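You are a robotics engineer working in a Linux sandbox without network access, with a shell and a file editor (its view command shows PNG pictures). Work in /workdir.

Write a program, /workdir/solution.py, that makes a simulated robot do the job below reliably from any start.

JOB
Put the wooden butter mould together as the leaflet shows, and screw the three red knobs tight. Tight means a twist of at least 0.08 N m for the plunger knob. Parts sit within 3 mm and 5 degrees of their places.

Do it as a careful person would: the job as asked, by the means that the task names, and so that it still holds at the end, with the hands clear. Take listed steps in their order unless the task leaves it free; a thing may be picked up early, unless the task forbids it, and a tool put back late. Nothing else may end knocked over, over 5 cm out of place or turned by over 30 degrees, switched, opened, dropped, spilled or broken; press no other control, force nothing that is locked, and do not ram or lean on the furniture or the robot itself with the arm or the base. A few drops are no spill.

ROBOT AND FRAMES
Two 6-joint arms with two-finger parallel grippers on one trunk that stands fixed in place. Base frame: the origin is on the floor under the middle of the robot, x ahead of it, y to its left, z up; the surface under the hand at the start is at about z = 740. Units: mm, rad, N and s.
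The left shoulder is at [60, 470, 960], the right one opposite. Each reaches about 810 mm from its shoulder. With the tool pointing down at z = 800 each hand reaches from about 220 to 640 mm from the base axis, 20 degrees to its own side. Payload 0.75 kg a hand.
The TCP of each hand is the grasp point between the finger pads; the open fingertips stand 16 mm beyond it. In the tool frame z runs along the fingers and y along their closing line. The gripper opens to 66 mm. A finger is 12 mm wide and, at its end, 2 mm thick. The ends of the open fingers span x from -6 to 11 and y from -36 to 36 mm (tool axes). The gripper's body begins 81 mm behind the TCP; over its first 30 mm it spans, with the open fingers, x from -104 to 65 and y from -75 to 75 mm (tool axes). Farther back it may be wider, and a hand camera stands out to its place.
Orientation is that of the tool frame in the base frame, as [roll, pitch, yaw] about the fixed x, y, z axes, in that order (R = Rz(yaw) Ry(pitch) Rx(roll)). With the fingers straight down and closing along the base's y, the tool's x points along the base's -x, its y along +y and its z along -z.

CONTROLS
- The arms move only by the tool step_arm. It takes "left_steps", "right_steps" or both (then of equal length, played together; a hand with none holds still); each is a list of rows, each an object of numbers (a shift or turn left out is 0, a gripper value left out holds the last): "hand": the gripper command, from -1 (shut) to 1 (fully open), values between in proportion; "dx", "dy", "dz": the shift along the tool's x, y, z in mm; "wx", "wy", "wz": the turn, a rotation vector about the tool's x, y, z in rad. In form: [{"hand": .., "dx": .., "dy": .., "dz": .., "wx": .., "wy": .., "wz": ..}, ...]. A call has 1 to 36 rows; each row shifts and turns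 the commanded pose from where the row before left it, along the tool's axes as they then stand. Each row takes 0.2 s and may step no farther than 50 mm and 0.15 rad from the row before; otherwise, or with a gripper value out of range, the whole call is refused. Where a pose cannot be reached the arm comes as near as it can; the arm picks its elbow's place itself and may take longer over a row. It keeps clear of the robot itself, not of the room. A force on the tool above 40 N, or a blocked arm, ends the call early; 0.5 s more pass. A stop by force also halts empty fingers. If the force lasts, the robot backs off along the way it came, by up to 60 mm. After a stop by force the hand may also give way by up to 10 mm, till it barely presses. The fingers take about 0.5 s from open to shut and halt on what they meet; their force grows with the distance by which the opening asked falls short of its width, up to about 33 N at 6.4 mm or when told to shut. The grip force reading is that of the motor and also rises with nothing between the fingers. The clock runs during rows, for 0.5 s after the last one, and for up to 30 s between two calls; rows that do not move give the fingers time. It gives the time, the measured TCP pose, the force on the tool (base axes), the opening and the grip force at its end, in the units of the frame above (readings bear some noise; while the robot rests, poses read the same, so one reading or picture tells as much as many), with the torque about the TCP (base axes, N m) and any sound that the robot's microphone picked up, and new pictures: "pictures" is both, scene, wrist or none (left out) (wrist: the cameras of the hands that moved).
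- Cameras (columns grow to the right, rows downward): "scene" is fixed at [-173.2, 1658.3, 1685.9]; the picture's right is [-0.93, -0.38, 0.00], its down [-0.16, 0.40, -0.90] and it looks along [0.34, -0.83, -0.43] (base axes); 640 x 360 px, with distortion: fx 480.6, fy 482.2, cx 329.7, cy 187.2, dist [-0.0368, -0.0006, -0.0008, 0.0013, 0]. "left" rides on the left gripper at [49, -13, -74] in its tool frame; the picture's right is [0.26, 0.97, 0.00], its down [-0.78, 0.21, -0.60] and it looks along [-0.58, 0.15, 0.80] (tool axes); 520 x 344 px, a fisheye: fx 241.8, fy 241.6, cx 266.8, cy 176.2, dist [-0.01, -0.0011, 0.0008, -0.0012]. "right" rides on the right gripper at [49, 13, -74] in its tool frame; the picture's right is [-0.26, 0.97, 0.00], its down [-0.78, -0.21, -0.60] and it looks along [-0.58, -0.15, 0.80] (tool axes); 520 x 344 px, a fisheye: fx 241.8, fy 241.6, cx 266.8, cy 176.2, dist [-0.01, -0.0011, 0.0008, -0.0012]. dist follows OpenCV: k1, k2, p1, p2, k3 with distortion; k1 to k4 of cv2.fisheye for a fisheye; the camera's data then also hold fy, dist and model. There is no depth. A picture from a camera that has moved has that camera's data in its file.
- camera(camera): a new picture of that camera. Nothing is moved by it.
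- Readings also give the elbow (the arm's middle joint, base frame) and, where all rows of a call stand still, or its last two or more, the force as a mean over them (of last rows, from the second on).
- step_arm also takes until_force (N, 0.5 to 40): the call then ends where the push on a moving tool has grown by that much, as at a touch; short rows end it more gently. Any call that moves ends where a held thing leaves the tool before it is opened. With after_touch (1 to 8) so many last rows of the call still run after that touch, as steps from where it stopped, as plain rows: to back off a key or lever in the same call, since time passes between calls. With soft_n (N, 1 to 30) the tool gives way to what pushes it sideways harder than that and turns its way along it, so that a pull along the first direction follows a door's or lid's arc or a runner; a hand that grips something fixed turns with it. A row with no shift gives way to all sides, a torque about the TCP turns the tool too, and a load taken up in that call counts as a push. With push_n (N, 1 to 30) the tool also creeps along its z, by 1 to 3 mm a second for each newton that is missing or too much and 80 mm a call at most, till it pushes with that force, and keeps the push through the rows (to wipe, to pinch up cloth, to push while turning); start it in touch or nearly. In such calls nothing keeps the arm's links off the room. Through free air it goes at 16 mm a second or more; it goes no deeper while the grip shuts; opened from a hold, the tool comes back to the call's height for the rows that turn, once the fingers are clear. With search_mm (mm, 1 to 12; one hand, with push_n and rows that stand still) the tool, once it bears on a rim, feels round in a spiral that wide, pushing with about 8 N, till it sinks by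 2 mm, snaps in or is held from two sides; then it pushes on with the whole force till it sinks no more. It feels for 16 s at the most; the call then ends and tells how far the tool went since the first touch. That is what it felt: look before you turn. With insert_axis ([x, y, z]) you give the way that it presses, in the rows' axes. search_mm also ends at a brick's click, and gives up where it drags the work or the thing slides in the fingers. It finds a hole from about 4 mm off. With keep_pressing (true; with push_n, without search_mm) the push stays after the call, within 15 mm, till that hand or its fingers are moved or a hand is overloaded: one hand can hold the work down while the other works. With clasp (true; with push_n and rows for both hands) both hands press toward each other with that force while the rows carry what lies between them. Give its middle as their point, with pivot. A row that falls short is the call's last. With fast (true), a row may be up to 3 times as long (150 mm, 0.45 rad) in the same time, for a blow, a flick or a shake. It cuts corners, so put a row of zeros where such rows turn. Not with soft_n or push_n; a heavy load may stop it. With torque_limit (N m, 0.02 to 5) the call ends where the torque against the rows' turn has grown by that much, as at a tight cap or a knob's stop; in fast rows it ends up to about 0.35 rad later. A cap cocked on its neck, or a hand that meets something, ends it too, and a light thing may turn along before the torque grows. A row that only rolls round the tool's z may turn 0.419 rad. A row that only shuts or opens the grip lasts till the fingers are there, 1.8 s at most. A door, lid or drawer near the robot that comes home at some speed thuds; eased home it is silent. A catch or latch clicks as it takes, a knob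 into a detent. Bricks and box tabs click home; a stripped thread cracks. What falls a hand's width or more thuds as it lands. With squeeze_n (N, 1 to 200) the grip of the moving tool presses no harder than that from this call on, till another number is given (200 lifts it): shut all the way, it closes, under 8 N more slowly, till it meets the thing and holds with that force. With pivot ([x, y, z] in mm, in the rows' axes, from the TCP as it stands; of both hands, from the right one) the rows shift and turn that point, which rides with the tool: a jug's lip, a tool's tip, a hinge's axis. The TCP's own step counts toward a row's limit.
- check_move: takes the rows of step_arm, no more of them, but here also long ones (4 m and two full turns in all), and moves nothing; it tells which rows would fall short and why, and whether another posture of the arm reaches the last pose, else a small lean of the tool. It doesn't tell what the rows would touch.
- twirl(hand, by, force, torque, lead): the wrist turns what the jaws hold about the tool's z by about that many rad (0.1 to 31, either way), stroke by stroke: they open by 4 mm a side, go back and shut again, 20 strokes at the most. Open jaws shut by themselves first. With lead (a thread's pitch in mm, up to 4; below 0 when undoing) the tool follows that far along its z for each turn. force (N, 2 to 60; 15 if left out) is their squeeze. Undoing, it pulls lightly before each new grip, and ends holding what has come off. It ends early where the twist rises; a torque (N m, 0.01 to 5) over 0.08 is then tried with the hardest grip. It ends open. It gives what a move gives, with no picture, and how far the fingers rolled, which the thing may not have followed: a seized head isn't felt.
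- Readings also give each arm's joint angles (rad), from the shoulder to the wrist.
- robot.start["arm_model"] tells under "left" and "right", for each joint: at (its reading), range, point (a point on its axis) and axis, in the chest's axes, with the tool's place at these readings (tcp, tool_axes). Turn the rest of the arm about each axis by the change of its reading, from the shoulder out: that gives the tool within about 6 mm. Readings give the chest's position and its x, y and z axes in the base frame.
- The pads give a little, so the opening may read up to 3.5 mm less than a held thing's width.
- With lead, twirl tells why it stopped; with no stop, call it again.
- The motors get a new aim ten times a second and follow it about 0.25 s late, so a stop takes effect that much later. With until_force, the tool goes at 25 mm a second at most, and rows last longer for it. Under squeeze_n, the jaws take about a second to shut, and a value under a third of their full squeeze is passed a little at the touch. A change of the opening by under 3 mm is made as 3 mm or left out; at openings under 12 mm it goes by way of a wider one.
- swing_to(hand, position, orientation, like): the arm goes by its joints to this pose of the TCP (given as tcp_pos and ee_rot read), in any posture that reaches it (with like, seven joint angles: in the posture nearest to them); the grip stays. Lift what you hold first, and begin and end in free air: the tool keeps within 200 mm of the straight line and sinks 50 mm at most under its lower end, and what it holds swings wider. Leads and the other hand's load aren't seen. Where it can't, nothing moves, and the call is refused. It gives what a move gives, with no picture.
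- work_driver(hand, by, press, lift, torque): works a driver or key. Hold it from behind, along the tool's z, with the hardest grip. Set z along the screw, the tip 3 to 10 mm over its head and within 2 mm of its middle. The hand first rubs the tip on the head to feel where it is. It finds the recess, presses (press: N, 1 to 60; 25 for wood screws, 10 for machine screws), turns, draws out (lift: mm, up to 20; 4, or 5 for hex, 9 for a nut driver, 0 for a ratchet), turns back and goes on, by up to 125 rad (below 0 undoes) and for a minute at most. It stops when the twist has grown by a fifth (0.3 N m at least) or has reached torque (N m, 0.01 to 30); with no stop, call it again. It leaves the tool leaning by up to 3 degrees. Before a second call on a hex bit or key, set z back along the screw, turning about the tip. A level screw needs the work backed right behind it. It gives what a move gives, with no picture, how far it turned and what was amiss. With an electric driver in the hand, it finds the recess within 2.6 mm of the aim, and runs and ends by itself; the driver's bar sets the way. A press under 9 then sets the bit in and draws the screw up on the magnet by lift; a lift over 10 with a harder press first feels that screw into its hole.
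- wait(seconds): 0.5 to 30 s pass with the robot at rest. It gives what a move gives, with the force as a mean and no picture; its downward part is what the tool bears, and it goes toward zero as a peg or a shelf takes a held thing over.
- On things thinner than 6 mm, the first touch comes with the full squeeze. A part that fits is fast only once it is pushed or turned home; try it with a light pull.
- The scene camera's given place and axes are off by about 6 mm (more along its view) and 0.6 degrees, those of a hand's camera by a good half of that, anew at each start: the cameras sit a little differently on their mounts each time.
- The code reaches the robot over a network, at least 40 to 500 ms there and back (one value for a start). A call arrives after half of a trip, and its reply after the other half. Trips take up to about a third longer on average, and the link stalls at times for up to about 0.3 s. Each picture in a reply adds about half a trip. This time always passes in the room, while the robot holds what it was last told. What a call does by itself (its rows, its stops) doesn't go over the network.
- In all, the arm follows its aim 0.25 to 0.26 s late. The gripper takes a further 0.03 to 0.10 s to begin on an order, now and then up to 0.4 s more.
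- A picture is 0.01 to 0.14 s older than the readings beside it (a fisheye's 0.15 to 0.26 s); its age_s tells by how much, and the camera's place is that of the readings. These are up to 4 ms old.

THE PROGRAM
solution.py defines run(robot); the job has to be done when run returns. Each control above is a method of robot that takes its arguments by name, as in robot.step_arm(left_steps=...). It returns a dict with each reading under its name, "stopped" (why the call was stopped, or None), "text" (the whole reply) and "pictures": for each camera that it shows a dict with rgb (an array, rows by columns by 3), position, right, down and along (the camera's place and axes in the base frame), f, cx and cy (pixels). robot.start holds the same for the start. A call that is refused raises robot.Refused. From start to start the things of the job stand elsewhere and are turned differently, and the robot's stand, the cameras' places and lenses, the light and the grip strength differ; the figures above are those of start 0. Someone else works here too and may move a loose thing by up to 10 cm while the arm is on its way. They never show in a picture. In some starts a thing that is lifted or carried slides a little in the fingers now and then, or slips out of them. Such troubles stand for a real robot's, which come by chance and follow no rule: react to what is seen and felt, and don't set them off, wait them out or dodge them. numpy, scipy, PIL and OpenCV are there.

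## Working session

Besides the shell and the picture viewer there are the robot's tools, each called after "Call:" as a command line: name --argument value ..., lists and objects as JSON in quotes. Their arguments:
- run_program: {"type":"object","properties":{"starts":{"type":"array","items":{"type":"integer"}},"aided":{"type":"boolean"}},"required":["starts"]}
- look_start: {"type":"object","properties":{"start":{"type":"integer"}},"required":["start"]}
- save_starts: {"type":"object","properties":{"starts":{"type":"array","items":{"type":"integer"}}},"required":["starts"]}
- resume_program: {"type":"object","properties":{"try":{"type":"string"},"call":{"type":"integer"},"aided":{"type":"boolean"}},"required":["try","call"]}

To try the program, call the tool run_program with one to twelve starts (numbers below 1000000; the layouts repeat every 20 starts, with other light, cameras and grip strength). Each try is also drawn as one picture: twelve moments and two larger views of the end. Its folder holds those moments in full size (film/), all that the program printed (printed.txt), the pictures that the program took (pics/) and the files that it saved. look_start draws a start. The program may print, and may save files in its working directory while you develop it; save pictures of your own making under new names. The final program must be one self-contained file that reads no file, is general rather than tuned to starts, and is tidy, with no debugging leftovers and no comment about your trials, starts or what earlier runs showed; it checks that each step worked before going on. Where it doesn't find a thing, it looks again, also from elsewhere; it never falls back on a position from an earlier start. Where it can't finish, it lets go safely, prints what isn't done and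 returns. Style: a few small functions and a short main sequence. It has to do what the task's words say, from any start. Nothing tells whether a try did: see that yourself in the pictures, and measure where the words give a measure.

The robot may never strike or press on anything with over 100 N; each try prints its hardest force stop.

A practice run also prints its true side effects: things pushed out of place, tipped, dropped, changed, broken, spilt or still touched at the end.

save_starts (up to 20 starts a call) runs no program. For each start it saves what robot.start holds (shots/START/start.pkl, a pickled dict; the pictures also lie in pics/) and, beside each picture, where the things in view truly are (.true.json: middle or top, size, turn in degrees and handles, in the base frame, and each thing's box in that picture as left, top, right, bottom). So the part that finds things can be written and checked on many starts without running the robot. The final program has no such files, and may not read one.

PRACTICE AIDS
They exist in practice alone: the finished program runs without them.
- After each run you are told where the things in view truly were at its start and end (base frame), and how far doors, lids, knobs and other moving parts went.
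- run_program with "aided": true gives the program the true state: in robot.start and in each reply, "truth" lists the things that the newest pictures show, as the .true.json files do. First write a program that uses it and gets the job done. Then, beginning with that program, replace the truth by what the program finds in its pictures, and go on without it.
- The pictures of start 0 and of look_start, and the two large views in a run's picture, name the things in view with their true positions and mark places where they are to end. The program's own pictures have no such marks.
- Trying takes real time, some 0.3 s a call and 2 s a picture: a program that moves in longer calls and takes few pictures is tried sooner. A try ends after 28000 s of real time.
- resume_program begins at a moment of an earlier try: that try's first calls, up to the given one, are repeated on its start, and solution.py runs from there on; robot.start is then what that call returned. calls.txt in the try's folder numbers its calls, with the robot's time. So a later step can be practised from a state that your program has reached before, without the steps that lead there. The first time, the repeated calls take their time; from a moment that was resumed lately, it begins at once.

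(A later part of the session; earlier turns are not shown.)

```bash
cd /workdir; cat src/p4_vision.py src/p5_scene.py
```

```text
# ---------------------------------------------------------------------------------------------
# Pictures

class View:
    """A picture from a hand's camera, with the posture in which it was taken."""

    def __init__(self, arm, picture, mask_fingers=True):
        self.arm, self.joints, self.lens = arm, arm.joints, picture
        self.image = cv2.GaussianBlur(np.asarray(picture["rgb"], np.float32), (0, 0), 0.6)
        self.logs = np.log(cv2.GaussianBlur(self.image, (0, 0), 1) + 6)
        rows, columns = np.indices(self.image.shape[:2])
        blind = np.uint8(np.hypot(columns - picture["cx"], rows - picture["cy"]) > 255)
        blind[[0, -1]] = blind[:, [0, -1]] = 1
        for side, z in product((1, -1), range(15, -80, -5)) if mask_fingers else ():
            self.paint(blind, apply(arm.tool, finger_points(arm.opening, side, (z, z - 5))))
        self.free = cv2.dilate(blind, np.ones((9, 9))) == 0
        self.colours = {}

    @property
    def camera(self):
        return self.arm.camera_for(self.joints, self.arm.errors)

    def project(self, points):
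        """The pixels of points given in the camera's frame."""
        radius = np.maximum(np.hypot(points[..., 0], points[..., 1]), 1e-9)
        angle = np.arctan2(radius, points[..., 2])
        scale = angle * np.polyval([*self.lens["dist"][::-1], 1], np.minimum(angle, 1.5) ** 2) / radius
        return points[..., :2] * scale[..., None] * (self.lens["f"], self.lens["fy"]) + (self.lens["cx"], self.lens["cy"])

    def pixels(self, points):
        return self.project(apply(inv(self.camera), points))

    def index(self, pixels):
        column, row = np.moveaxis(np.rint(pixels).astype(int), -1, 0)
        return np.clip(row, 0, self.free.shape[0] - 1), np.clip(column, 0, self.free.shape[1] - 1)

    def paint(self, mask, points):
        cv2.fillConvexPoly(mask, cv2.convexHull(np.rint(self.pixels(points)).astype(np.int32)), 1)

    def table_samples(self):
        where = self.index(self.pixels(grid(range(240, 700, 12), range(-480, 600, 12), [TABLE])))
        return self.logs[where][self.free[where]]

    def sort_colours(self, table):
        """Mark each material by its hue beside the table's, in a way that shade hardly changes."""
        red, green, blue = np.moveaxis(self.logs - table, -1, 0)
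        yellow = green - blue
        hue = red - green - 0.55 * yellow
        self.colours = {"pale": (hue < -0.033) & (abs(yellow - 0.11) < 0.21), "dark": (hue > 0.045) & (hue < 0.19),
                        "russet": (hue > 0.19) & (hue < 0.52), "red": hue > 0.52,
                        "white": (yellow < -0.17) & (hue < 0.1) & (green > -0.2), "any": self.free}
        return self

    @cached_property
    def slopes(self):
        """How much of an edge, from 0 to 1, lies across each of eight directions near each pixel."""
        across, down = cv2.Sobel(self.logs, -1, 1, 0), cv2.Sobel(self.logs, -1, 0, 1)
        xx, xy, yy = [(a * b).sum(2) for a, b in ((across, across), (across, down), (down, down))]
        squares = [c * c * xx + 2 * c * s * xy + s * s * yy for c, s in turn(Z, np.arange(8) * np.pi / 8)[:, :2, 0].tolist()]
        return np.array([cv2.GaussianBlur(np.sqrt(np.clip(square, 0, 1)), (0, 0), 1.3) for square in squares])

    def lines(self, frame, edges):
        """The pixel, normal and length in the picture of edge samples whose frame is given from the camera."""
        pixels = self.project(apply(frame, edges[:, 0]))
        run = self.project(apply(frame, edges[:, 0] + edges[:, 1])) - pixels
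        return pixels, unit(run)[:, ::-1] * (-1, 1), norm(run, axis=1)

    def crossings(self, pixels, normals, reach):
        """The offsets and strengths of the picture's edges along each normal."""
        offsets, along = np.arange(-reach - 1, reach + 1.1, 0.5), normals[:, None, ::-1] * (1, -1)
        spots = pixels[:, None] + offsets[:, None] * normals[:, None]
        profile = np.mean([cv2.remap(self.image, np.float32(spots + shift * along), None, cv2.INTER_CUBIC,
                                     borderMode=cv2.BORDER_REPLICATE) for shift in (-1.2, 0, 1.2)], 0)
        slope = norm(profile[:, 4:] - profile[:, :-4], axis=2)
        before, here, after = slope[:, :-2], slope[:, 1:-1], slope[:, 2:]
        peak = (here > before) & (here >= after)
        contrast = (here / (norm(profile[:, 3:-3], axis=2) + 40)) ** 2
        return (offsets[3:-3] + peak * 0.25 * (before - after) / np.minimum(before - 2 * here + after, -1e-6),
                peak * contrast / (contrast + 0.07 ** 2))


def some(edges, count):
    """So many samples, spread evenly along the edges."""
    return edges[np.argsort(RANDOM.random(len(edges)) / norm(edges[:, 1], axis=1))[:count]]


def flesh(edges, depth=2.5):
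    """Points just inside a body, behind its edges."""
    return edges[:, 0] - depth * unit(edges[:, 2] + edges[:, 3])


def hidden(eye, points, things, margin=-0.35):
    """Which points have one of the things between them and the eye."""
    result = np.zeros(len(points), bool)
    for thing in things:
        start = apply(inv(thing.pose), points)
        way = unit(apply(inv(thing.pose), eye) - start) + 1e-9
        low, high = [(corner - start[:, None]) / way[:, None]
                     for corner in (thing.boxes[:, 0] - margin, thing.boxes[:, 1] + margin)]
        result |= (np.maximum(low, high).min(2) > np.maximum(np.minimum(low, high).max(2), 1)).any(1)
    return result


def visible_edges(view, thing, things):
    edges, eye = thing.shape.edges, view.camera[:3, 3]
    facing = np.einsum("nij,nj->ni", edges[:, 2:], apply(inv(thing.pose), eye) - edges[:, 0]) > 0
    sharp = (edges[:, 2] * edges[:, 3]).sum(1) < 0.75
    edges = edges[facing.any(1) & (sharp | ~facing.all(1))]
    edges = edges[view.free[view.index(view.pixels(apply(thing.pose, edges[:, 0])))]]
    return edges[~hidden(eye, apply(thing.pose, edges[:, 0]), things)]


def colour_samples(view, thing, things):
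    """Whether the picture has the thing's colour, at points where the thing should be in plain sight."""
    points = apply(thing.pose, flesh(some(visible_edges(view, thing, things), 300)))
    others = [other for other in things if other is not thing]
    where = view.index(view.pixels(points[~hidden(view.camera[:3, 3], points, others, 2)]))
    return view.colours[thing.shape.colour][where]


def evolve(score, poses, root, scales, move=moved):
    """The best pose that breeding finds; root turns unit noise into steps."""
    for scale in scales:
        best = poses[np.argsort(-score(poses))[:20]]
        poses = np.concatenate([best, move(np.repeat(best, 15, 0), scale * RANDOM.normal(size=(15 * len(best), 6)) @ root.T)])
    return poses[score(poses).argmax()]


def likeness(view, thing, edges):
    """A function that scores poses of a thing, given from the camera, by its edges and colour."""
    normals = view.lines(inv(view.camera) @ thing.pose, edges)[1]
    direction = np.rint(np.arctan2(normals[:, 1], normals[:, 0]) * 8 / np.pi).astype(int) % 8
    colour = np.where(view.free, view.colours[thing.shape.colour], 0.7)

    def score(poses):
        on, inside = [view.index(view.project(apply(poses, points))) for points in (edges[:, 0], flesh(edges))]
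        return (np.where(view.free[on], view.slopes[(direction, *on)], 0.25) + 0.5 * colour[inside]).sum(1)

    return score


def rough_fit(view, outer, edges, covariance):
    """Where, within the covariance, the first of the things in edges stands if all move as one."""
    first, total, root = next(iter(edges)), sum(map(len, edges.values())), np.linalg.cholesky(covariance)
    count = min(total, 100 + 30 * len(edges))
    parts = [(likeness(view, thing, some(seen, count * len(seen) // total)), inv(first.pose) @ thing.pose)
             for thing, seen in edges.items()]

    def score(poses):
        strain = ((gap(first.local, poses) @ inv(root).T) ** 2).sum(1)
        return sum(part(outer @ poses @ offset) for part, offset in parts) / count - 0.002 * strain

    return evolve(score, moved(first.local, 1.2 * RANDOM.normal(size=(800, 6)) @ root.T), root, (0.5, 0.3, 0.15, 0.08))


def lonely(pixels, normals):
    """Which edge samples have no parallel edge so near that the two would blur together."""
    pairs = cKDTree(pixels).query_pairs(4.0, output_type="ndarray")
    one, other = pairs.T
    apart = abs(((pixels[one] - pixels[other]) * normals[one]).sum(1))
    crowded = (abs((normals[one] * normals[other]).sum(1)) > 0.9) & (apart > 0.5) & (apart < 2.6)
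    return ~np.isin(np.arange(len(pixels)), pairs[crowded])


def fine_fit(view, outer, prior, start, edges, covariance):
    """Pull the edges onto the picture's. Gives the step from the prior, its information, the share matched and of how much."""
    step, stiffness = gap(prior, start), inv(covariance)
    for blur in (2.5, 1.5, 1.0, 0.8):
        pixels, normals, lengths = view.lines(outer @ moved(prior, step), edges)
        offsets, strengths = view.crossings(pixels, normals, round(2 * blur + 2))
        worth = np.minimum(lengths / 5, 1) * np.where(lonely(pixels, normals), 1, 0.1)
        nudged = view.project(apply(outer @ moved(prior, step + 1e-5 * np.eye(6)), edges[:, 0]))
        slope, first = ((nudged - pixels) * normals).sum(2).T / 1e-5, step
        for _ in range(5):
            misses = offsets - (slope @ (step - first))[:, None]
            pulls = strengths * np.exp(-0.5 * (misses / blur) ** 2)
            pull = pulls.sum(1) + 1e-9
            matched = worth * pull / (pull + 0.3)
            weighted = slope.T * matched / blur ** 2
            step = step + np.linalg.solve(weighted @ slope + stiffness, weighted @ ((pulls * misses).sum(1) / pull) - stiffness @ step)
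    return step, weighted @ slope, matched.sum() / worth.sum(), worth.sum()


# ---------------------------------------------------------------------------------------------
# What is known of the table

ASTRAY = np.array([4, 4, 4, 0.07, 0.07, 0.07])


class Thing:
    """A thing whose local pose is given from the hand that holds it, or else in the base frame."""

    def __init__(self, name, local, support=None, shape=None):
        self.name, self.local, self.support, self.hand = name, local, support, None
        self.shape = shape or SHAPES[name]
        self.boxes = np.array(self.shape.boxes, float).reshape(-1, 2, 3)
        self.extent = self.boxes[:, 1].max(0, initial=0)
        self.place, self.play = local, flat(1, 1 / 80)
        self.pinch, self.seat, self.lost = None, None, True

    @property
    def pose(self):
        return self.hand.tool @ self.local if self.hand else self.local

    def correct(self, step):
        self.local = moved(self.local, step)


class Scene:
    """A Kalman filter over the arms' errors and the things' poses."""

    FIT_NOISE = np.diag([0.12] * 3 + [0.0015] * 3) ** 2

    def __init__(self, robot):
        self.arms = [Arm(robot, "left", 1), Arm(robot, "right", -1)]
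        self.things, self.fixtures = [], [Thing("trunk", at(z=TABLE))]
        self.rows, self.covariance, self.table_colour = {}, np.zeros((0, 0)), {}
        self.working = self.arms[1]
        for arm in self.arms:
            self.enter(arm, arm.SPREAD)

    def enter(self, item, spread):
        self.rows[item] = len(self.covariance) + np.arange(len(spread))
        self.covariance = np.pad(self.covariance, (0, len(spread)))
        self.forget(self.rows[item], spread)

    def forget(self, rows, spread):
        self.covariance[rows] = self.covariance[:, rows] = 0
        self.covariance[rows, rows] = np.square(spread)

    def add(self, name, local, support=None):
        self.things.append(Thing(name, local, support))
        self.enter(self.things[-1], np.zeros(6))
        return self.things[-1]

    def named(self, *names):
        return [thing for thing in self.things if thing.name in names]

    def group(self, thing):
        """A thing and all that it bears."""
        return [thing] + [other for other in self.things if other.support is thing]

    def obstacles(self, *but):
        return [thing for thing in self.things + self.fixtures if thing not in but and not thing.hand]

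    def loosen(self, things, spread, centre=None):
        """Allow for the things having moved as one, turning about centre or about the first of them."""
        root = np.zeros((len(self.covariance), 6))
        for thing in things:
            root[self.rows[thing]] = lever(things[0].local[:3, 3] if centre is None else centre, thing.local) * spread
        self.covariance += root @ root.T

    def pin(self, thing, play):
        """Take a thing to be in its place on its support, but for some play."""
        thing.local = thing.support.local @ thing.place
        rows, source = self.rows[thing], self.rows[thing.support]
        link = lever(thing.support.local[:3, 3], thing.local)
        self.covariance[rows] = link @ self.covariance[source]
        self.covariance[:, rows] = self.covariance[:, source] @ link.T
        self.loosen([thing], play * thing.play)

    def remember(self):
        return deepcopy((self.covariance, [arm.errors for arm in self.arms], [thing.local for thing in self.things]))

    def recall(self, memory):
        self.covariance, errors, places = deepcopy(memory)
        for arm, error in zip(self.arms, errors):
            arm.errors = error
        for thing, place in zip(self.things, places):
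            thing.local = place

    def open_view(self, view):
        """The arm's play is new in each posture."""
        view.arm.errors[18:] = 0
        self.forget(self.rows[view.arm][18:], view.arm.SPREAD[18:])

    def sensitivity(self, view, thing):
        """The frame of the thing's local pose from the camera, and how the state shifts the thing as seen."""
        def outer(errors):
            return inv(moved(arm.mount, errors[12:18]) if thing.hand else arm.camera_for(view.joints, errors))

        arm, slope = view.arm, np.zeros((6, len(self.covariance)))
        nudged = np.array([outer(arm.errors + nudge) for nudge in 1e-6 * np.eye(len(arm.errors))])
        slope[:, self.rows[arm]] = gap(thing.local, inv(outer(arm.errors)) @ nudged @ thing.local).T / 1e-6
        slope[:, self.rows[thing]] = np.eye(6)
        return outer(arm.errors), slope

    def measure(self, view, thing):
        """Fit a thing in a view and learn from it. Gives how much bears it out: 0 if it is not there, None if out of sight."""
        if len(visible_edges(view, thing, self.things)) < 25:
            return None
        prior, (outer, slope) = thing.local, self.sensitivity(view, thing)
        before = slope @ self.covariance @ slope.T + self.FIT_NOISE
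        group = self.group(thing)
        start = rough_fit(view, outer, {part: visible_edges(view, part, self.things) for part in group}, before)
        put_group(group, start)
        edges = some(visible_edges(view, thing, self.things), 400)
        put_group(group, prior)
        if len(edges) < 25:
            return None
        step, information, matched, amount = fine_fit(view, outer, prior, start, edges, before)
        put_group(group, moved(prior, step))
        samples = colour_samples(view, thing, self.things)
        put_group(group, prior)
        coloured = (samples.sum() + 3) / (len(samples) + 5)
        if not credible(matched, coloured, step @ inv(before) @ step):
            return 0
        gain = self.covariance @ slope.T @ inv(before)
        self.covariance -= gain @ (before - inv(inv(before) + information)) @ gain.T
        self.covariance = (self.covariance + self.covariance.T) / 2
        for item, rows in self.rows.items():
            item.correct(gain[rows] @ step)
        return amount * (matched - 0.4) * coloured


def credible(matched, coloured, strain):
    return matched > 0.5 and coloured > 0.35 and strain < 40


def find_camera(scene, arm, picture):
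    """Learn how the camera sits on the hand from the outline of the fingers."""
    view = View(arm, {**picture, "rgb": np.maximum(picture["rgb"], 52)}, mask_fingers=False)
    view.colours["black"] = view.image[..., 0] < 75
    fingers = Thing("fingers", pose(), shape=fingers_shape(arm.opening))
    fingers.hand = arm
    scene.enter(fingers, np.zeros(6))
    return scene.measure(view, fingers)


def evidence(view, colour, known):
    """Per pixel: whether it shows the colour on no known thing, and whether it tells anything."""
    alike, unlike = np.zeros((2, *view.free.shape), np.uint8)
    for thing in known:
        for corners in thing.boxes if thing.shape.colour == colour or thing.extent[2] > 25 else ():
            points = grid(*np.linspace(*corners, 3).T)
            view.paint(alike if thing.shape.colour == colour else unlike, apply(thing.pose, points))
    alike, unlike = [cv2.dilate(mask, np.ones((5, 5))) > 0 for mask in (alike, unlike)]
    shown = view.colours[colour] & view.free & ~alike
    return np.dstack([shown, shown | view.free & ~alike & ~unlike])


def agreement(views, colour, known):
    """A function that tells how well the views agree that sets of points have this colour."""
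    maps = [evidence(view, colour, known) for view in views]

    def share(points):
        counts = sum(shown[view.index(view.pixels(points))].mean(-2) for view, shown in zip(views, maps))
        return counts[..., 0] / (counts[..., 1] + 0.7)

    return share


def table_points(*heights):
    return grid(range(190, 860, 7), range(-570, 680, 7), np.add(heights, TABLE))


def likely_spots(share, count, *heights):
    spots = table_points(*heights)
    odds = share(spots[:, None]) ** 6 + 1e-12
    return RANDOM.choice(spots, count, p=odds / odds.sum())


def search(views, group, known, rest=np.eye(4)):
    """The pose on the table at which a group of things, lying as rest says, explains its colours best."""
    parts = {}
    for thing in group:
        if thing.shape.colour != "any":
            points = flesh(some(thing.shape.edges, 20 + 40 // len(group)))
            parts.setdefault(thing.shape.colour, []).extend(apply(inv(group[0].pose) @ thing.pose, points))
    tests = [(agreement(views, colour, known), np.array(points)) for colour, points in parts.items()]
    share, body = tests[0][0], apply(rest, tests[0][1])
    height = np.percentile(body[:, 2], 30)
    x, y, _ = likely_spots(share, 1200, height).T
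    anchor = RANDOM.choice(body[np.argsort(abs(body[:, 2] - height))[:25]], 1200) * RANDOM.random((1200, 1))
    poses = at(x, y, TABLE, RANDOM.uniform(0, 2 * np.pi, 1200)) @ at(-anchor[:, 0], -anchor[:, 1]) @ rest
    return evolve(lambda poses: sum(share(apply(poses, points)) for share, points in tests),
                  poses, np.diag(flat(1, 1 / norm(body[:, :2], axis=1).max())), (18, 12, 7, 4, 2))


def search_anyhow(views, thing, known):
    """The likeliest poses, leaning or lying on anything, at which a thing just fills what shows of its colour."""
    share, edges = agreement(views, thing.shape.colour, known), some(thing.shape.edges, 100)
    inside, outside, half = flesh(edges, 2), flesh(edges, -3), thing.extent * (1, 1, 0.5)
    root = np.diag(np.r_[1, 1, 1, 1 / np.sqrt(half @ half - half ** 2)])

    def score(poses):
        points = apply(poses, inside)
        return share(points) - 0.6 * share(apply(poses, outside)) - 0.02 * np.maximum(0, TABLE - points[..., 2].min(-1))

    def move(poses, steps):
        return poses @ at(z=half[2]) @ moved(pose(), steps) @ at(z=-half[2])

    found = []
    for spots in likely_spots(share, (5, 2000), 6, 26, 45, 70, 105):
        poses = pose(spots, Rotation.from_quat(RANDOM.normal(size=(len(spots), 4))).as_matrix()) @ at(z=-half[2])
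        best = evolve(score, poses, root, np.geomspace(14, 3, 10), move)
        found += [evolve(score, move(best, np.r_[0, 0, 0, np.pi * flip])[None], root, np.geomspace(5, 0.7, 7), move)
                  for flip in (0 * X, X, Y)]
    return sorted(found, key=score, reverse=True)


def floats(thing, place, others):
    points = apply(place, thing.shape.edges[:, 0])
    return min(points[:, 2].min() - TABLE, clearance(points, others)) > 10


def put_group(group, place):
    change = place @ inv(group[0].local)
    for thing in group:
        thing.local = change @ thing.local


def confirm(scene, views, group, guesses):
    """Fit a group at the best of some guesses (pose, spread). Nothing is learnt if the views bear out none of them."""
    before = scene.remember()
    outcomes = [(0, before)]
    for place, spread in guesses:
        put_group(group, place)
        scene.loosen(group, spread)
        near, fits = [view for view in views if norm(place[:3, 3] - view.camera[:3, 3]) < 480], []
        for view in sorted(near, key=lambda view: -len(visible_edges(view, group[0], scene.obstacles(*group)))):
            scene.open_view(view)
            fits += [fit for thing in group if (fit := scene.measure(view, thing)) is not None]
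        if len(fits) >= 3 * fits.count(0) + 2:
            odds = (1 + 0.12 * place[2, 2]) * 0.97 ** np.count_nonzero(spread)
            outcomes.append((sum(fits) * odds, scene.remember()))
        scene.recall(before)
    scene.recall(max(outcomes, key=lambda outcome: outcome[0])[1])
    for thing in group:
        thing.lost &= len(outcomes) == 1
    return len(outcomes) > 1


def find_leaflet(scene, views):
    """The leaflet stands behind the nearest strip of the table that looks white from everywhere."""
    spots = table_points(3)
    white = spots[agreement(views, "white", [])(spots[:, None]) > 0.75]
    if len(white) > 50:
        front = np.percentile(white[:, 0], 3)
        middle = np.percentile(white[white[:, 0] < front + 30, 1], (2, 98)).mean()
        scene.fixtures.append(Thing("leaflet", at(front, middle, TABLE)))


def stock(scene):
    """Enter the things of the job, as groups that stand together, the larger of a colour first."""
    scene.add("base", pose())
    for name, plates in RACKS.items():
        rack = scene.add(name, pose())
        for y, kind in plates.items():
            scene.loosen([scene.add(kind, at(0, y, 8), rack)], flat(1, 0.01))
    for name in ["yoke"] + ["plunger"] * 3 + ["knob"] * 3:
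        scene.add(name, pose())
    return [scene.group(thing) for thing in scene.things if not thing.support]


def resting_poses(thing):
    """The ways in which a thing can lie on a level surface."""
    for angle in (0, *thing.shape.rests):
        tipped = pose(rotation=turn(X, angle))
        yield at(z=-apply(tipped, thing.shape.edges[:, 0])[:, 2].min()) @ tipped


def guesses(scene, views, group, anyhow=True):
    """Poses, with their spreads, at which a group may stand on the table or a single part may lie."""
    first, known = group[0], [thing for thing in scene.things if thing not in group and not thing.lost]
    anyhow, spread = anyhow and first.name not in ("base", *RACKS), flat(12, 12 / first.extent[0])
    found = [(search(views, group, known, rest), spread) for rest in (resting_poses(first) if anyhow else [pose()])]
    places = [first.pose, *search_anyhow(views, first, known)] if anyhow else []
    return found + [(place, ASTRAY) for place in places if not floats(first, place, known)][:8]


def identify(scene, views, thing):
    """Find a thing in the views, with all that it stands with. A plate may also have left its rack."""
    group = scene.group(thing.support or thing)
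    found = confirm(scene, views, group, guesses(scene, views, group))
    if not thing.support or thing.support.name not in RACKS:
        return found
    if found and confirm(scene, views, [thing], [(thing.pose, ASTRAY / 4)]):
        return True
    if found := confirm(scene, views, [thing], guesses(scene, views, [thing])):
        thing.support = None
    return found


def map_table(scene, views):
    """Find all things in the first views. Fitting them also calibrates the arms."""
    for arm in scene.arms:
        scene.table_colour[arm] = np.median(np.vstack([view.table_samples() for view in views if view.arm is arm]), 0)
    for view in views:
        view.sort_colours(scene.table_colour[view.arm])
    for group in stock(scene):
        found = guesses(scene, views, group, anyhow=False)
        put_group(group, found[0][0])
        confirm(scene, views, group, found)
    find_leaflet(scene, views)
```

```bash
cd /workdir; cat src/p6_plan.py src/p7_act.py
```

```text
# ---------------------------------------------------------------------------------------------
# Planning

Move = namedtuple("Move", "arm thing grip pinch goal")
HOVER = 42.0
SMALL = ("knob", "plunger")


def clearance(points, things):
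    """The least distance from the points to the things."""
    points, least = points.reshape(-1, 3), 100.0
    for thing in things:
        local = apply(inv(thing.pose), points)
        local = local[(abs(local) < thing.extent + least).all(1), None]
        least = np.maximum(thing.boxes[:, 0] - local, local - thing.boxes[:, 1]).max(2).min(initial=least)
    return least


def room(thing, places, other):
    """The gap on the table between a thing at each of the places and another thing."""
    corners = apply(other.pose, grid(*np.transpose([other.extent * (-1, -1, 0), other.extent])))
    hull = corners[cv2.convexHull(np.float32(corners[:, :2]), returnPoints=False).ravel()]
    outline = np.vstack([np.linspace(a, b, int(norm(b - a) / 20) + 2) for a, b in zip(hull, np.roll(hull, 1, 0))])
    back, least = inv(places)[..., :2, :], np.inf
    for x, y, _ in outline:
        beyond = abs(back[..., 0] * x + back[..., 1] * y + back[..., 3]) - thing.extent[:2]
        least = np.minimum(least, np.maximum(beyond[..., 0], beyond[..., 1]))
    return least


def span(arm, places):
    """The level distance from the arm's shoulder."""
    return norm(places[..., :2, 3] - arm.shoulder[:2, 3], axis=-1)


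def grasps(thing, lifts):
    """All tool poses that would pinch the thing where it lies, with their pinches."""
    for pinch, sign in product(thing.shape.pinches, (1, -1)):
        across = sign * thing.pose[:3, :3] @ pinch.axis
        along = unit(np.cross(Z, across))
        if pinch.lifts == lifts and abs(across[2]) < 0.85:
            frame = pose(apply(thing.pose, pinch.point)[0], np.c_[along, across, np.cross(along, across)])
            tools = frame @ pose(rotation=turn(Y, np.arange(-12, 13) * np.pi / 36)) @ at(-pinch.tool_x, 0, -8)
            tips = np.vstack([finger_points(pinch.opening, side, [15]) for side in (1, -1)])
            for tool in at(z=np.maximum(0, TABLE + 2.5 - apply(tools, tips)[..., 2].min(1))) @ tools:
                yield tool, pinch


def finger_room(scene, arm, thing, tool, pinch):
    """How much room the hand has on its way to a pinch; none if it cannot get there."""
    above = tool @ at(z=-HOVER)
    if tilt(tool) > 1.06 or not arm.reaches(np.array([tool, above, at(z=25) @ tool])).all():
        return 0
    points = apply(np.array([tool, above]), hand_points(pinch.opening))
    if apply(tool, PALM)[:, 2].min() < TABLE + 8 or clearance(points, [thing]) < 1:
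        return 0
    return clearance(points, scene.obstacles(thing))


def best_move(scene, thing, holds, goals, costs, lean=1.06, above=20):
    """The cheapest way to put a thing at one of the goals with one of the holds (arm, grip, pinch, cost), or None."""
    table = np.full((len(holds), len(goals)), np.inf)
    for row, (arm, grip, pinch, effort) in zip(table, holds):
        start, tools = thing.pose @ grip, goals @ grip
        level = tilt(tools) < lean
        if level.any():
            effort += tilt(start) + 0.04 * abs(arm.joints_for(start)[5]) + 0.003 * abs(pinch.point[0]) + 0.02 * pinch.width
            effort = effort + tilt(tools[level]) + 0.06 * abs(arm.joints_for(tools[level])[:, 5])
            row[level] = np.where(arm.reaches(tools[level]), costs[level] + effort, np.inf)
    for index in np.argsort(table, axis=None)[:min(300, np.isfinite(table).sum())]:
        (arm, grip, pinch, _), goal = holds[index // len(goals)], goals[index % len(goals)]
        if (arm.reaches(at(z=above) @ goal @ grip, 0.5)
                and clearance(apply(goal @ grip, hand_points(pinch.opening)), scene.obstacles(thing)) > 2.5):
            return Move(arm, thing, grip, pinch, goal)
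    return None


def plan(scene, thing, goals, costs, lifts=True, **limits):
    """A move that takes a thing to one of the goals, or None."""
    if thing.hand:
        return best_move(scene, thing, [(thing.hand, inv(thing.local), thing.pinch, 0)], goals, costs, **limits)
    holds = [(arm, inv(thing.pose) @ tool, pinch, 2 / space) for tool, pinch in grasps(thing, lifts) for arm in scene.arms
             if (space := finger_room(scene, arm, thing, tool, pinch)) > 3]
    return best_move(scene, thing, holds, goals, costs, **limits)


def free_spots(scene, thing, arms, avoid=()):
    """Free places for an upright thing within easy reach of one of the arms, and their costs."""
    x, y, yaw = grid(range(260, 640, 30), range(-480, 560, 30), np.arange(12) * np.pi / 6).T
    places = at(x, y, TABLE, yaw)
    places = places[np.any([abs(span(arm, places) - 440) < 120 for arm in arms], 0)]
    space = np.min([room(thing, places, other) for other in scene.obstacles(thing) + list(avoid)], 0)
    costs = norm(places[:, :2, 3] - thing.pose[:2, 3], axis=1) / 500 + np.maximum(0, 50 - space) / 50
    best = np.argsort(costs + 100 * (space < 22))[:min(400, (space >= 22).sum())]
    return places[best], costs[best]


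def slide_route(scene, thing, awkwardness):
    """The poses through which to slide a thing to a less awkward place, round whatever cannot be put aside."""
    shifts, yaws = np.arange(-24, 25) * 12, np.arange(-12, 13) * 0.08
    places = moved(thing.pose, grid(shifts, shifts, [0], [0], [0], yaws)).reshape(len(shifts), len(shifts), -1, 4, 4)
    toll = np.ones(places.shape[:3])
    for other in scene.obstacles(thing):
        if not other.support:
            squeeze = np.clip(1 - room(thing, places, other) / 20, 0, 1)
            toll += 1.5 * squeeze if other.name in SMALL else 2000 * squeeze ** 5
    cost = awkwardness(places) + 4 * toll + 12 * abs(yaws)
    steps = norm(grid(*[(-1, 0, 1)] * 3), axis=1).reshape(3, 3, 3) / 2
    for _ in range(60):
        cost = np.minimum(cost, grey_erosion(cost, structure=-steps, mode="nearest") + toll / 2)
    cost, route = np.pad(cost, 1, constant_values=np.inf), [np.array(toll.shape) // 2]
    while True:
        around = cost[tuple(slice(i, i + 3) for i in route[-1])] + steps
        if around.min() + toll[tuple(route[-1])] / 2 > around[1, 1, 1] + 1e-6:
            return places[tuple(np.transpose(route))]
        route.append(route[-1] + np.unravel_index(around.argmin(), around.shape) - 1)


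# ---------------------------------------------------------------------------------------------
# Moving and looking

# The left hand's stops on its tour of the table, as arguments of tool_at; the right hand mirrors them.
TOUR = [(290, 60, 980, 0, 0, 0), (450, 60, 930, -0.2, -0.15, -0.15), (300, 170, 940, 1.0, 0, 0),
        (330, 330, 950, -1.6, -0.2, 0), (550, 250, 930, -2.1, 0, 0), (560, 400, 940, -0.1, 0, -0.2),
        (520, 560, 980, -1.2, 0.2, 0), (290, 440, 970, -0.1, 0, 0.15)]
PARK = (380, 520, 1020, 0, 0, 0)


def own_side(arm, stance):
    return tool_at(*np.multiply(stance, (1, arm.side, 1, arm.side, arm.side, 1)))


def outline(scene, arm):
    """Points of a hand and its load, in the tool frame."""
    load = [apply(thing.local, some(thing.shape.edges, 150)[:, 0]) for thing in scene.things if thing.hand is arm]
    return np.vstack([hand_points(arm.opening), *load])


def has_room(scene, arm, tools):
    return arm.reaches(tools, 0).all() and clearance(apply(tools, outline(scene, arm)), scene.obstacles()) > 10


def crossing(scene, arm, goal):
    """The lowest way from above the hand to above the goal that clears all that may stand on the table."""
    def lifted(tool):
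        return at(z=max(0, level - apply(tool, outline(scene, arm))[:, 2].min())) @ tool

    upright = [arm.drawn_in(tool_at(*arm.stance(tool)[:4])) for tool in (arm.tool, goal)]
    for level, between in product(TABLE + np.arange(100, 260, 20), ([], upright)):
        corners = [lifted(tool) for tool in (arm.tool, *between, goal)]
        if has_room(scene, arm, way := arm.path(corners)):
            return corners[0][2, 3] - arm.tool[2, 3], way
    raise Mishap(f"the {arm.name} hand has no free way")


def travel(scene, arm, goal):
    """Up, across and down to the goal, once the other hand is out of the way."""
    for other in scene.arms:
        if other is not arm and other is scene.working:
            travel(scene, other, own_side(other, PARK))
    scene.working = arm
    height, way = crossing(scene, arm, goal)
    if height > 1:
        arm.rise(height)
    arm.renew_aim()
    arm.follow(way)
    if way[-1][2, 3] > goal[2, 3] + 1:
        arm.follow(arm.path([way[-1], goal], 20))


def tour(scene):
    views = []
    for arm in scene.arms:
        for stance in TOUR:
            travel(scene, arm, own_side(arm, stance))
            views.append(View(arm, arm.picture()))
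    return views


def look(scene, arm):
    """Take a picture, and note which things have plainly left their places."""
    view = View(arm, arm.picture()).sort_colours(scene.table_colour[arm])
    scene.open_view(view)
    for thing in scene.things:
        if not thing.hand and norm(thing.pose[:3, 3] - view.camera[:3, 3]) < 420:
            samples = colour_samples(view, thing, scene.things)
            thing.lost |= len(samples) > max(40, len(thing.shape.edges) / 8) and samples.mean() < 0.2
    return view


def viewpoint(scene, place, bearing):
    """An arm and a tool pose that show the place between the open fingers, from this bearing off the arm's line."""
    for distance, lean, arm in product((230, 300, 380), (0, 0.3, 0.6), sorted(scene.arms, key=lambda arm: span(arm, place))):
        tool = (at(*place[:2, 3], TABLE + 25, arm.line_to(place)) @ tool_at(0, 0, 0, bearing, lean_y=-lean)
                @ at(*-apply(arm.mount, distance * unit(np.array([0, -0.2, 1])))[0]))
        if tool[2, 3] > TABLE + 120 and arm.reaches(tool) and clearance(apply(tool, hand_points(66)), scene.obstacles()) > 20:
            return arm, tool
    return None


def look_around(scene, place):
    views = []
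    for arm, tool in filter(None, [viewpoint(scene, place, bearing + RANDOM.uniform(-0.15, 0.15)) for bearing in (-1.8, 0, 1.8)]):
        arm.open_to(66)
        travel(scene, arm, tool)
        views.append(look(scene, arm))
    return views


def locate(scene, thing):
    """Find a thing again, around its last place or else on the whole table."""
    place, views = thing.pose, []
    for attempt in range(4):
        views += look_around(scene, place)
        if identify(scene, views, thing):
            return
        if attempt % 2 == 0:
            views = [view.sort_colours(scene.table_colour[view.arm]) for view in tour(scene)]
        place = guesses(scene, views, scene.group(thing), anyhow=False)[0][0]
    raise Unfinished(f"the {thing.name} cannot be found")


def find_lost(scene):
    for thing in scene.things:
        if thing.lost:
            locate(scene, thing)


def check_standing(scene, view, thing, spreads=(2, 7)):
    """Measure a thing anew, along with all that stands with it. Tells whether the thing was seen."""
    group = scene.group(thing.support or thing)
    for spread in spreads:
        scene.loosen(group, flat(spread, spread / max(60, group[0].extent[0])))
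        for part in group[1:]:
            scene.pin(part, max(1, spread / 3))
        answers = {part: scene.measure(view, part) for part in group}
        if answers[thing]:
            return True
    return False


def check_held(scene, view, thing):
    """Measure how a thing sits in the fingers, where it may have slid or turned. Tells whether it was seen."""
    for spread in ([0.3, 0.1, 1.2, 0.003, 0.4 / thing.extent[0], 0.005], [6, 1.2, 6, 0.03, 0.16, 0.05]):
        scene.loosen([thing], np.array(spread), 8 * Z)
        if scene.measure(view, thing):
            return True
    return False


# ---------------------------------------------------------------------------------------------
# Handling

def ease(arm, tip, goal, way, size, entry, press=6.5, slack=1.2):
    """Ease a frame on the tool along a way to its goal, or until it bears on something. Gives how far short it is.

    Close to the entry, so far short of the goal, it only goes on while a thing of this size is within slack of the line.
    """
    for count in range(80):
        step = gap(arm.tool @ tip, goal)
        short = step[:3] @ way
        if short < 0.7 or arm.bearing > press and count:
            break
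        step[:3] -= short * way
        step[abs(step) < np.r_[0.2, 0.2, 0.2, np.array([1.8, 1.8, 0.8]) / (size + 45)]] = 0
        astray = norm(step * (1, 1, 1, 0, 0, size)) - slack - 0.01 * count
        if -2 < short - entry < 4:
            stride = 0.2 if astray > 0 else 2
        else:
            stride = 2 if astray > 1.2 else np.clip(abs(short - entry) / 2, 2, 7)
        step[:3] += min(stride, short) * way
        arm.creep(tip, step, way)
    return short


def take(scene, move):
    """Look at the thing from just above, then pinch it."""
    arm, thing, grip, pinch, _ = move
    arm.open_to(pinch.opening)
    travel(scene, arm, thing.pose @ grip @ at(z=-HOVER))
    if not check_standing(scene, look(scene, arm), thing):
        thing.lost = True
        raise Mishap(f"the {thing.name} is not where it was")
    ease(arm, pose(), thing.pose @ grip, (thing.pose @ grip)[:3, 2], 20, entry=8, press=8)
    meant, found = inv(grip), inv(arm.tool) @ thing.pose
    if not arm.shut_on(pinch.width):
        thing.lost = True
        arm.open_to(pinch.opening)
        arm.rise(HOVER)
        raise Mishap(f"the fingers missed the {thing.name}")
    thing.local = moved(pose(), gap(pose(), found @ grip) * (1, 0, 1, 0, 1, 0)) @ meant
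    thing.hand, thing.pinch, thing.support = arm, pinch, None
    scene.forget(scene.rows[thing], np.zeros(6))
    scene.loosen([thing], np.array([0.6, 0.4, 0.5, 0.01, 0.006, 0.02]), 8 * Z)


def release(scene, thing):
    """Open the fingers a little and lift them clear."""
    arm = thing.hand
    thing.local, thing.hand, thing.lost = thing.pose, None, True
    scene.forget(scene.rows[thing], [1, 1, 1, 0.02, 0.02, 0.02])
    arm.open_to(thing.pinch.opening)
    arm.rise(max(HOVER, TABLE + 130 - arm.tool[2, 3]))
    arm.open_to(66)


def settle(scene, thing):
    """Take a thing to stand upright on the table."""
    x, y, _ = thing.pose[:3, 3]
    thing.local = at(x, y, TABLE, np.arctan2(thing.pose[1, 0], thing.pose[0, 0]))
    scene.forget(scene.rows[thing], flat(0.7, 0.01))


def lower(thing, goal, entry=0, press=6.5, slack=1.2):
    return ease(thing.hand, thing.local, goal, -Z, thing.extent[0], entry, press, slack)


def set_down(scene, thing, place):
    arm = thing.hand
    travel(scene, arm, at(z=20) @ place @ inv(thing.local))
    check_held(scene, look(scene, arm), thing)
    lower(thing, at(z=-2) @ place, press=5.5, slack=4)
    release(scene, thing)
    settle(scene, thing)
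    thing.lost = tilt(arm.tool) < 0.3 and not check_standing(scene, look(scene, arm), thing)


def put_aside(scene, thing, arms, avoid=()):
    """Stand a thing upright on a free spot that one of the arms reaches easily. Tells whether a hand could."""
    move = plan(scene, thing, *free_spots(scene, thing, arms, avoid))
    if move:
        take(scene, move)
        set_down(scene, thing, move.goal)
    return bool(move)


def slide(scene, thing, awkwardness):
    """Draw a thing over the table to a less awkward place, or first clear its way. Tells whether anything was done."""
    route = slide_route(scene, thing, awkwardness)
    for other in scene.named(*SMALL):
        if not other.support and room(thing, route, other).min() < min(10, room(thing, route[0], other) - 2):
            return put_aside(scene, other, scene.arms[other.name == "knob":], [Thing(thing.name, place) for place in route])
    move = len(route) > 1 and plan(scene, thing, route[1:], -0.2 * np.arange(len(route) - 1), lifts=False)
    if move:
        take(scene, move)
        route = route[:abs(route - move.goal).sum((1, 2)).argmin() + 1]
        for last, place in [*zip(route, route[1:]), route[-2:]]:
            move.arm.creep(pose(), gap(move.arm.tool, place @ inv(thing.local)), unit(gap(last @ move.grip, place @ move.grip)[:3]))
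        release(scene, thing)
        settle(scene, thing)
    return bool(move)
```

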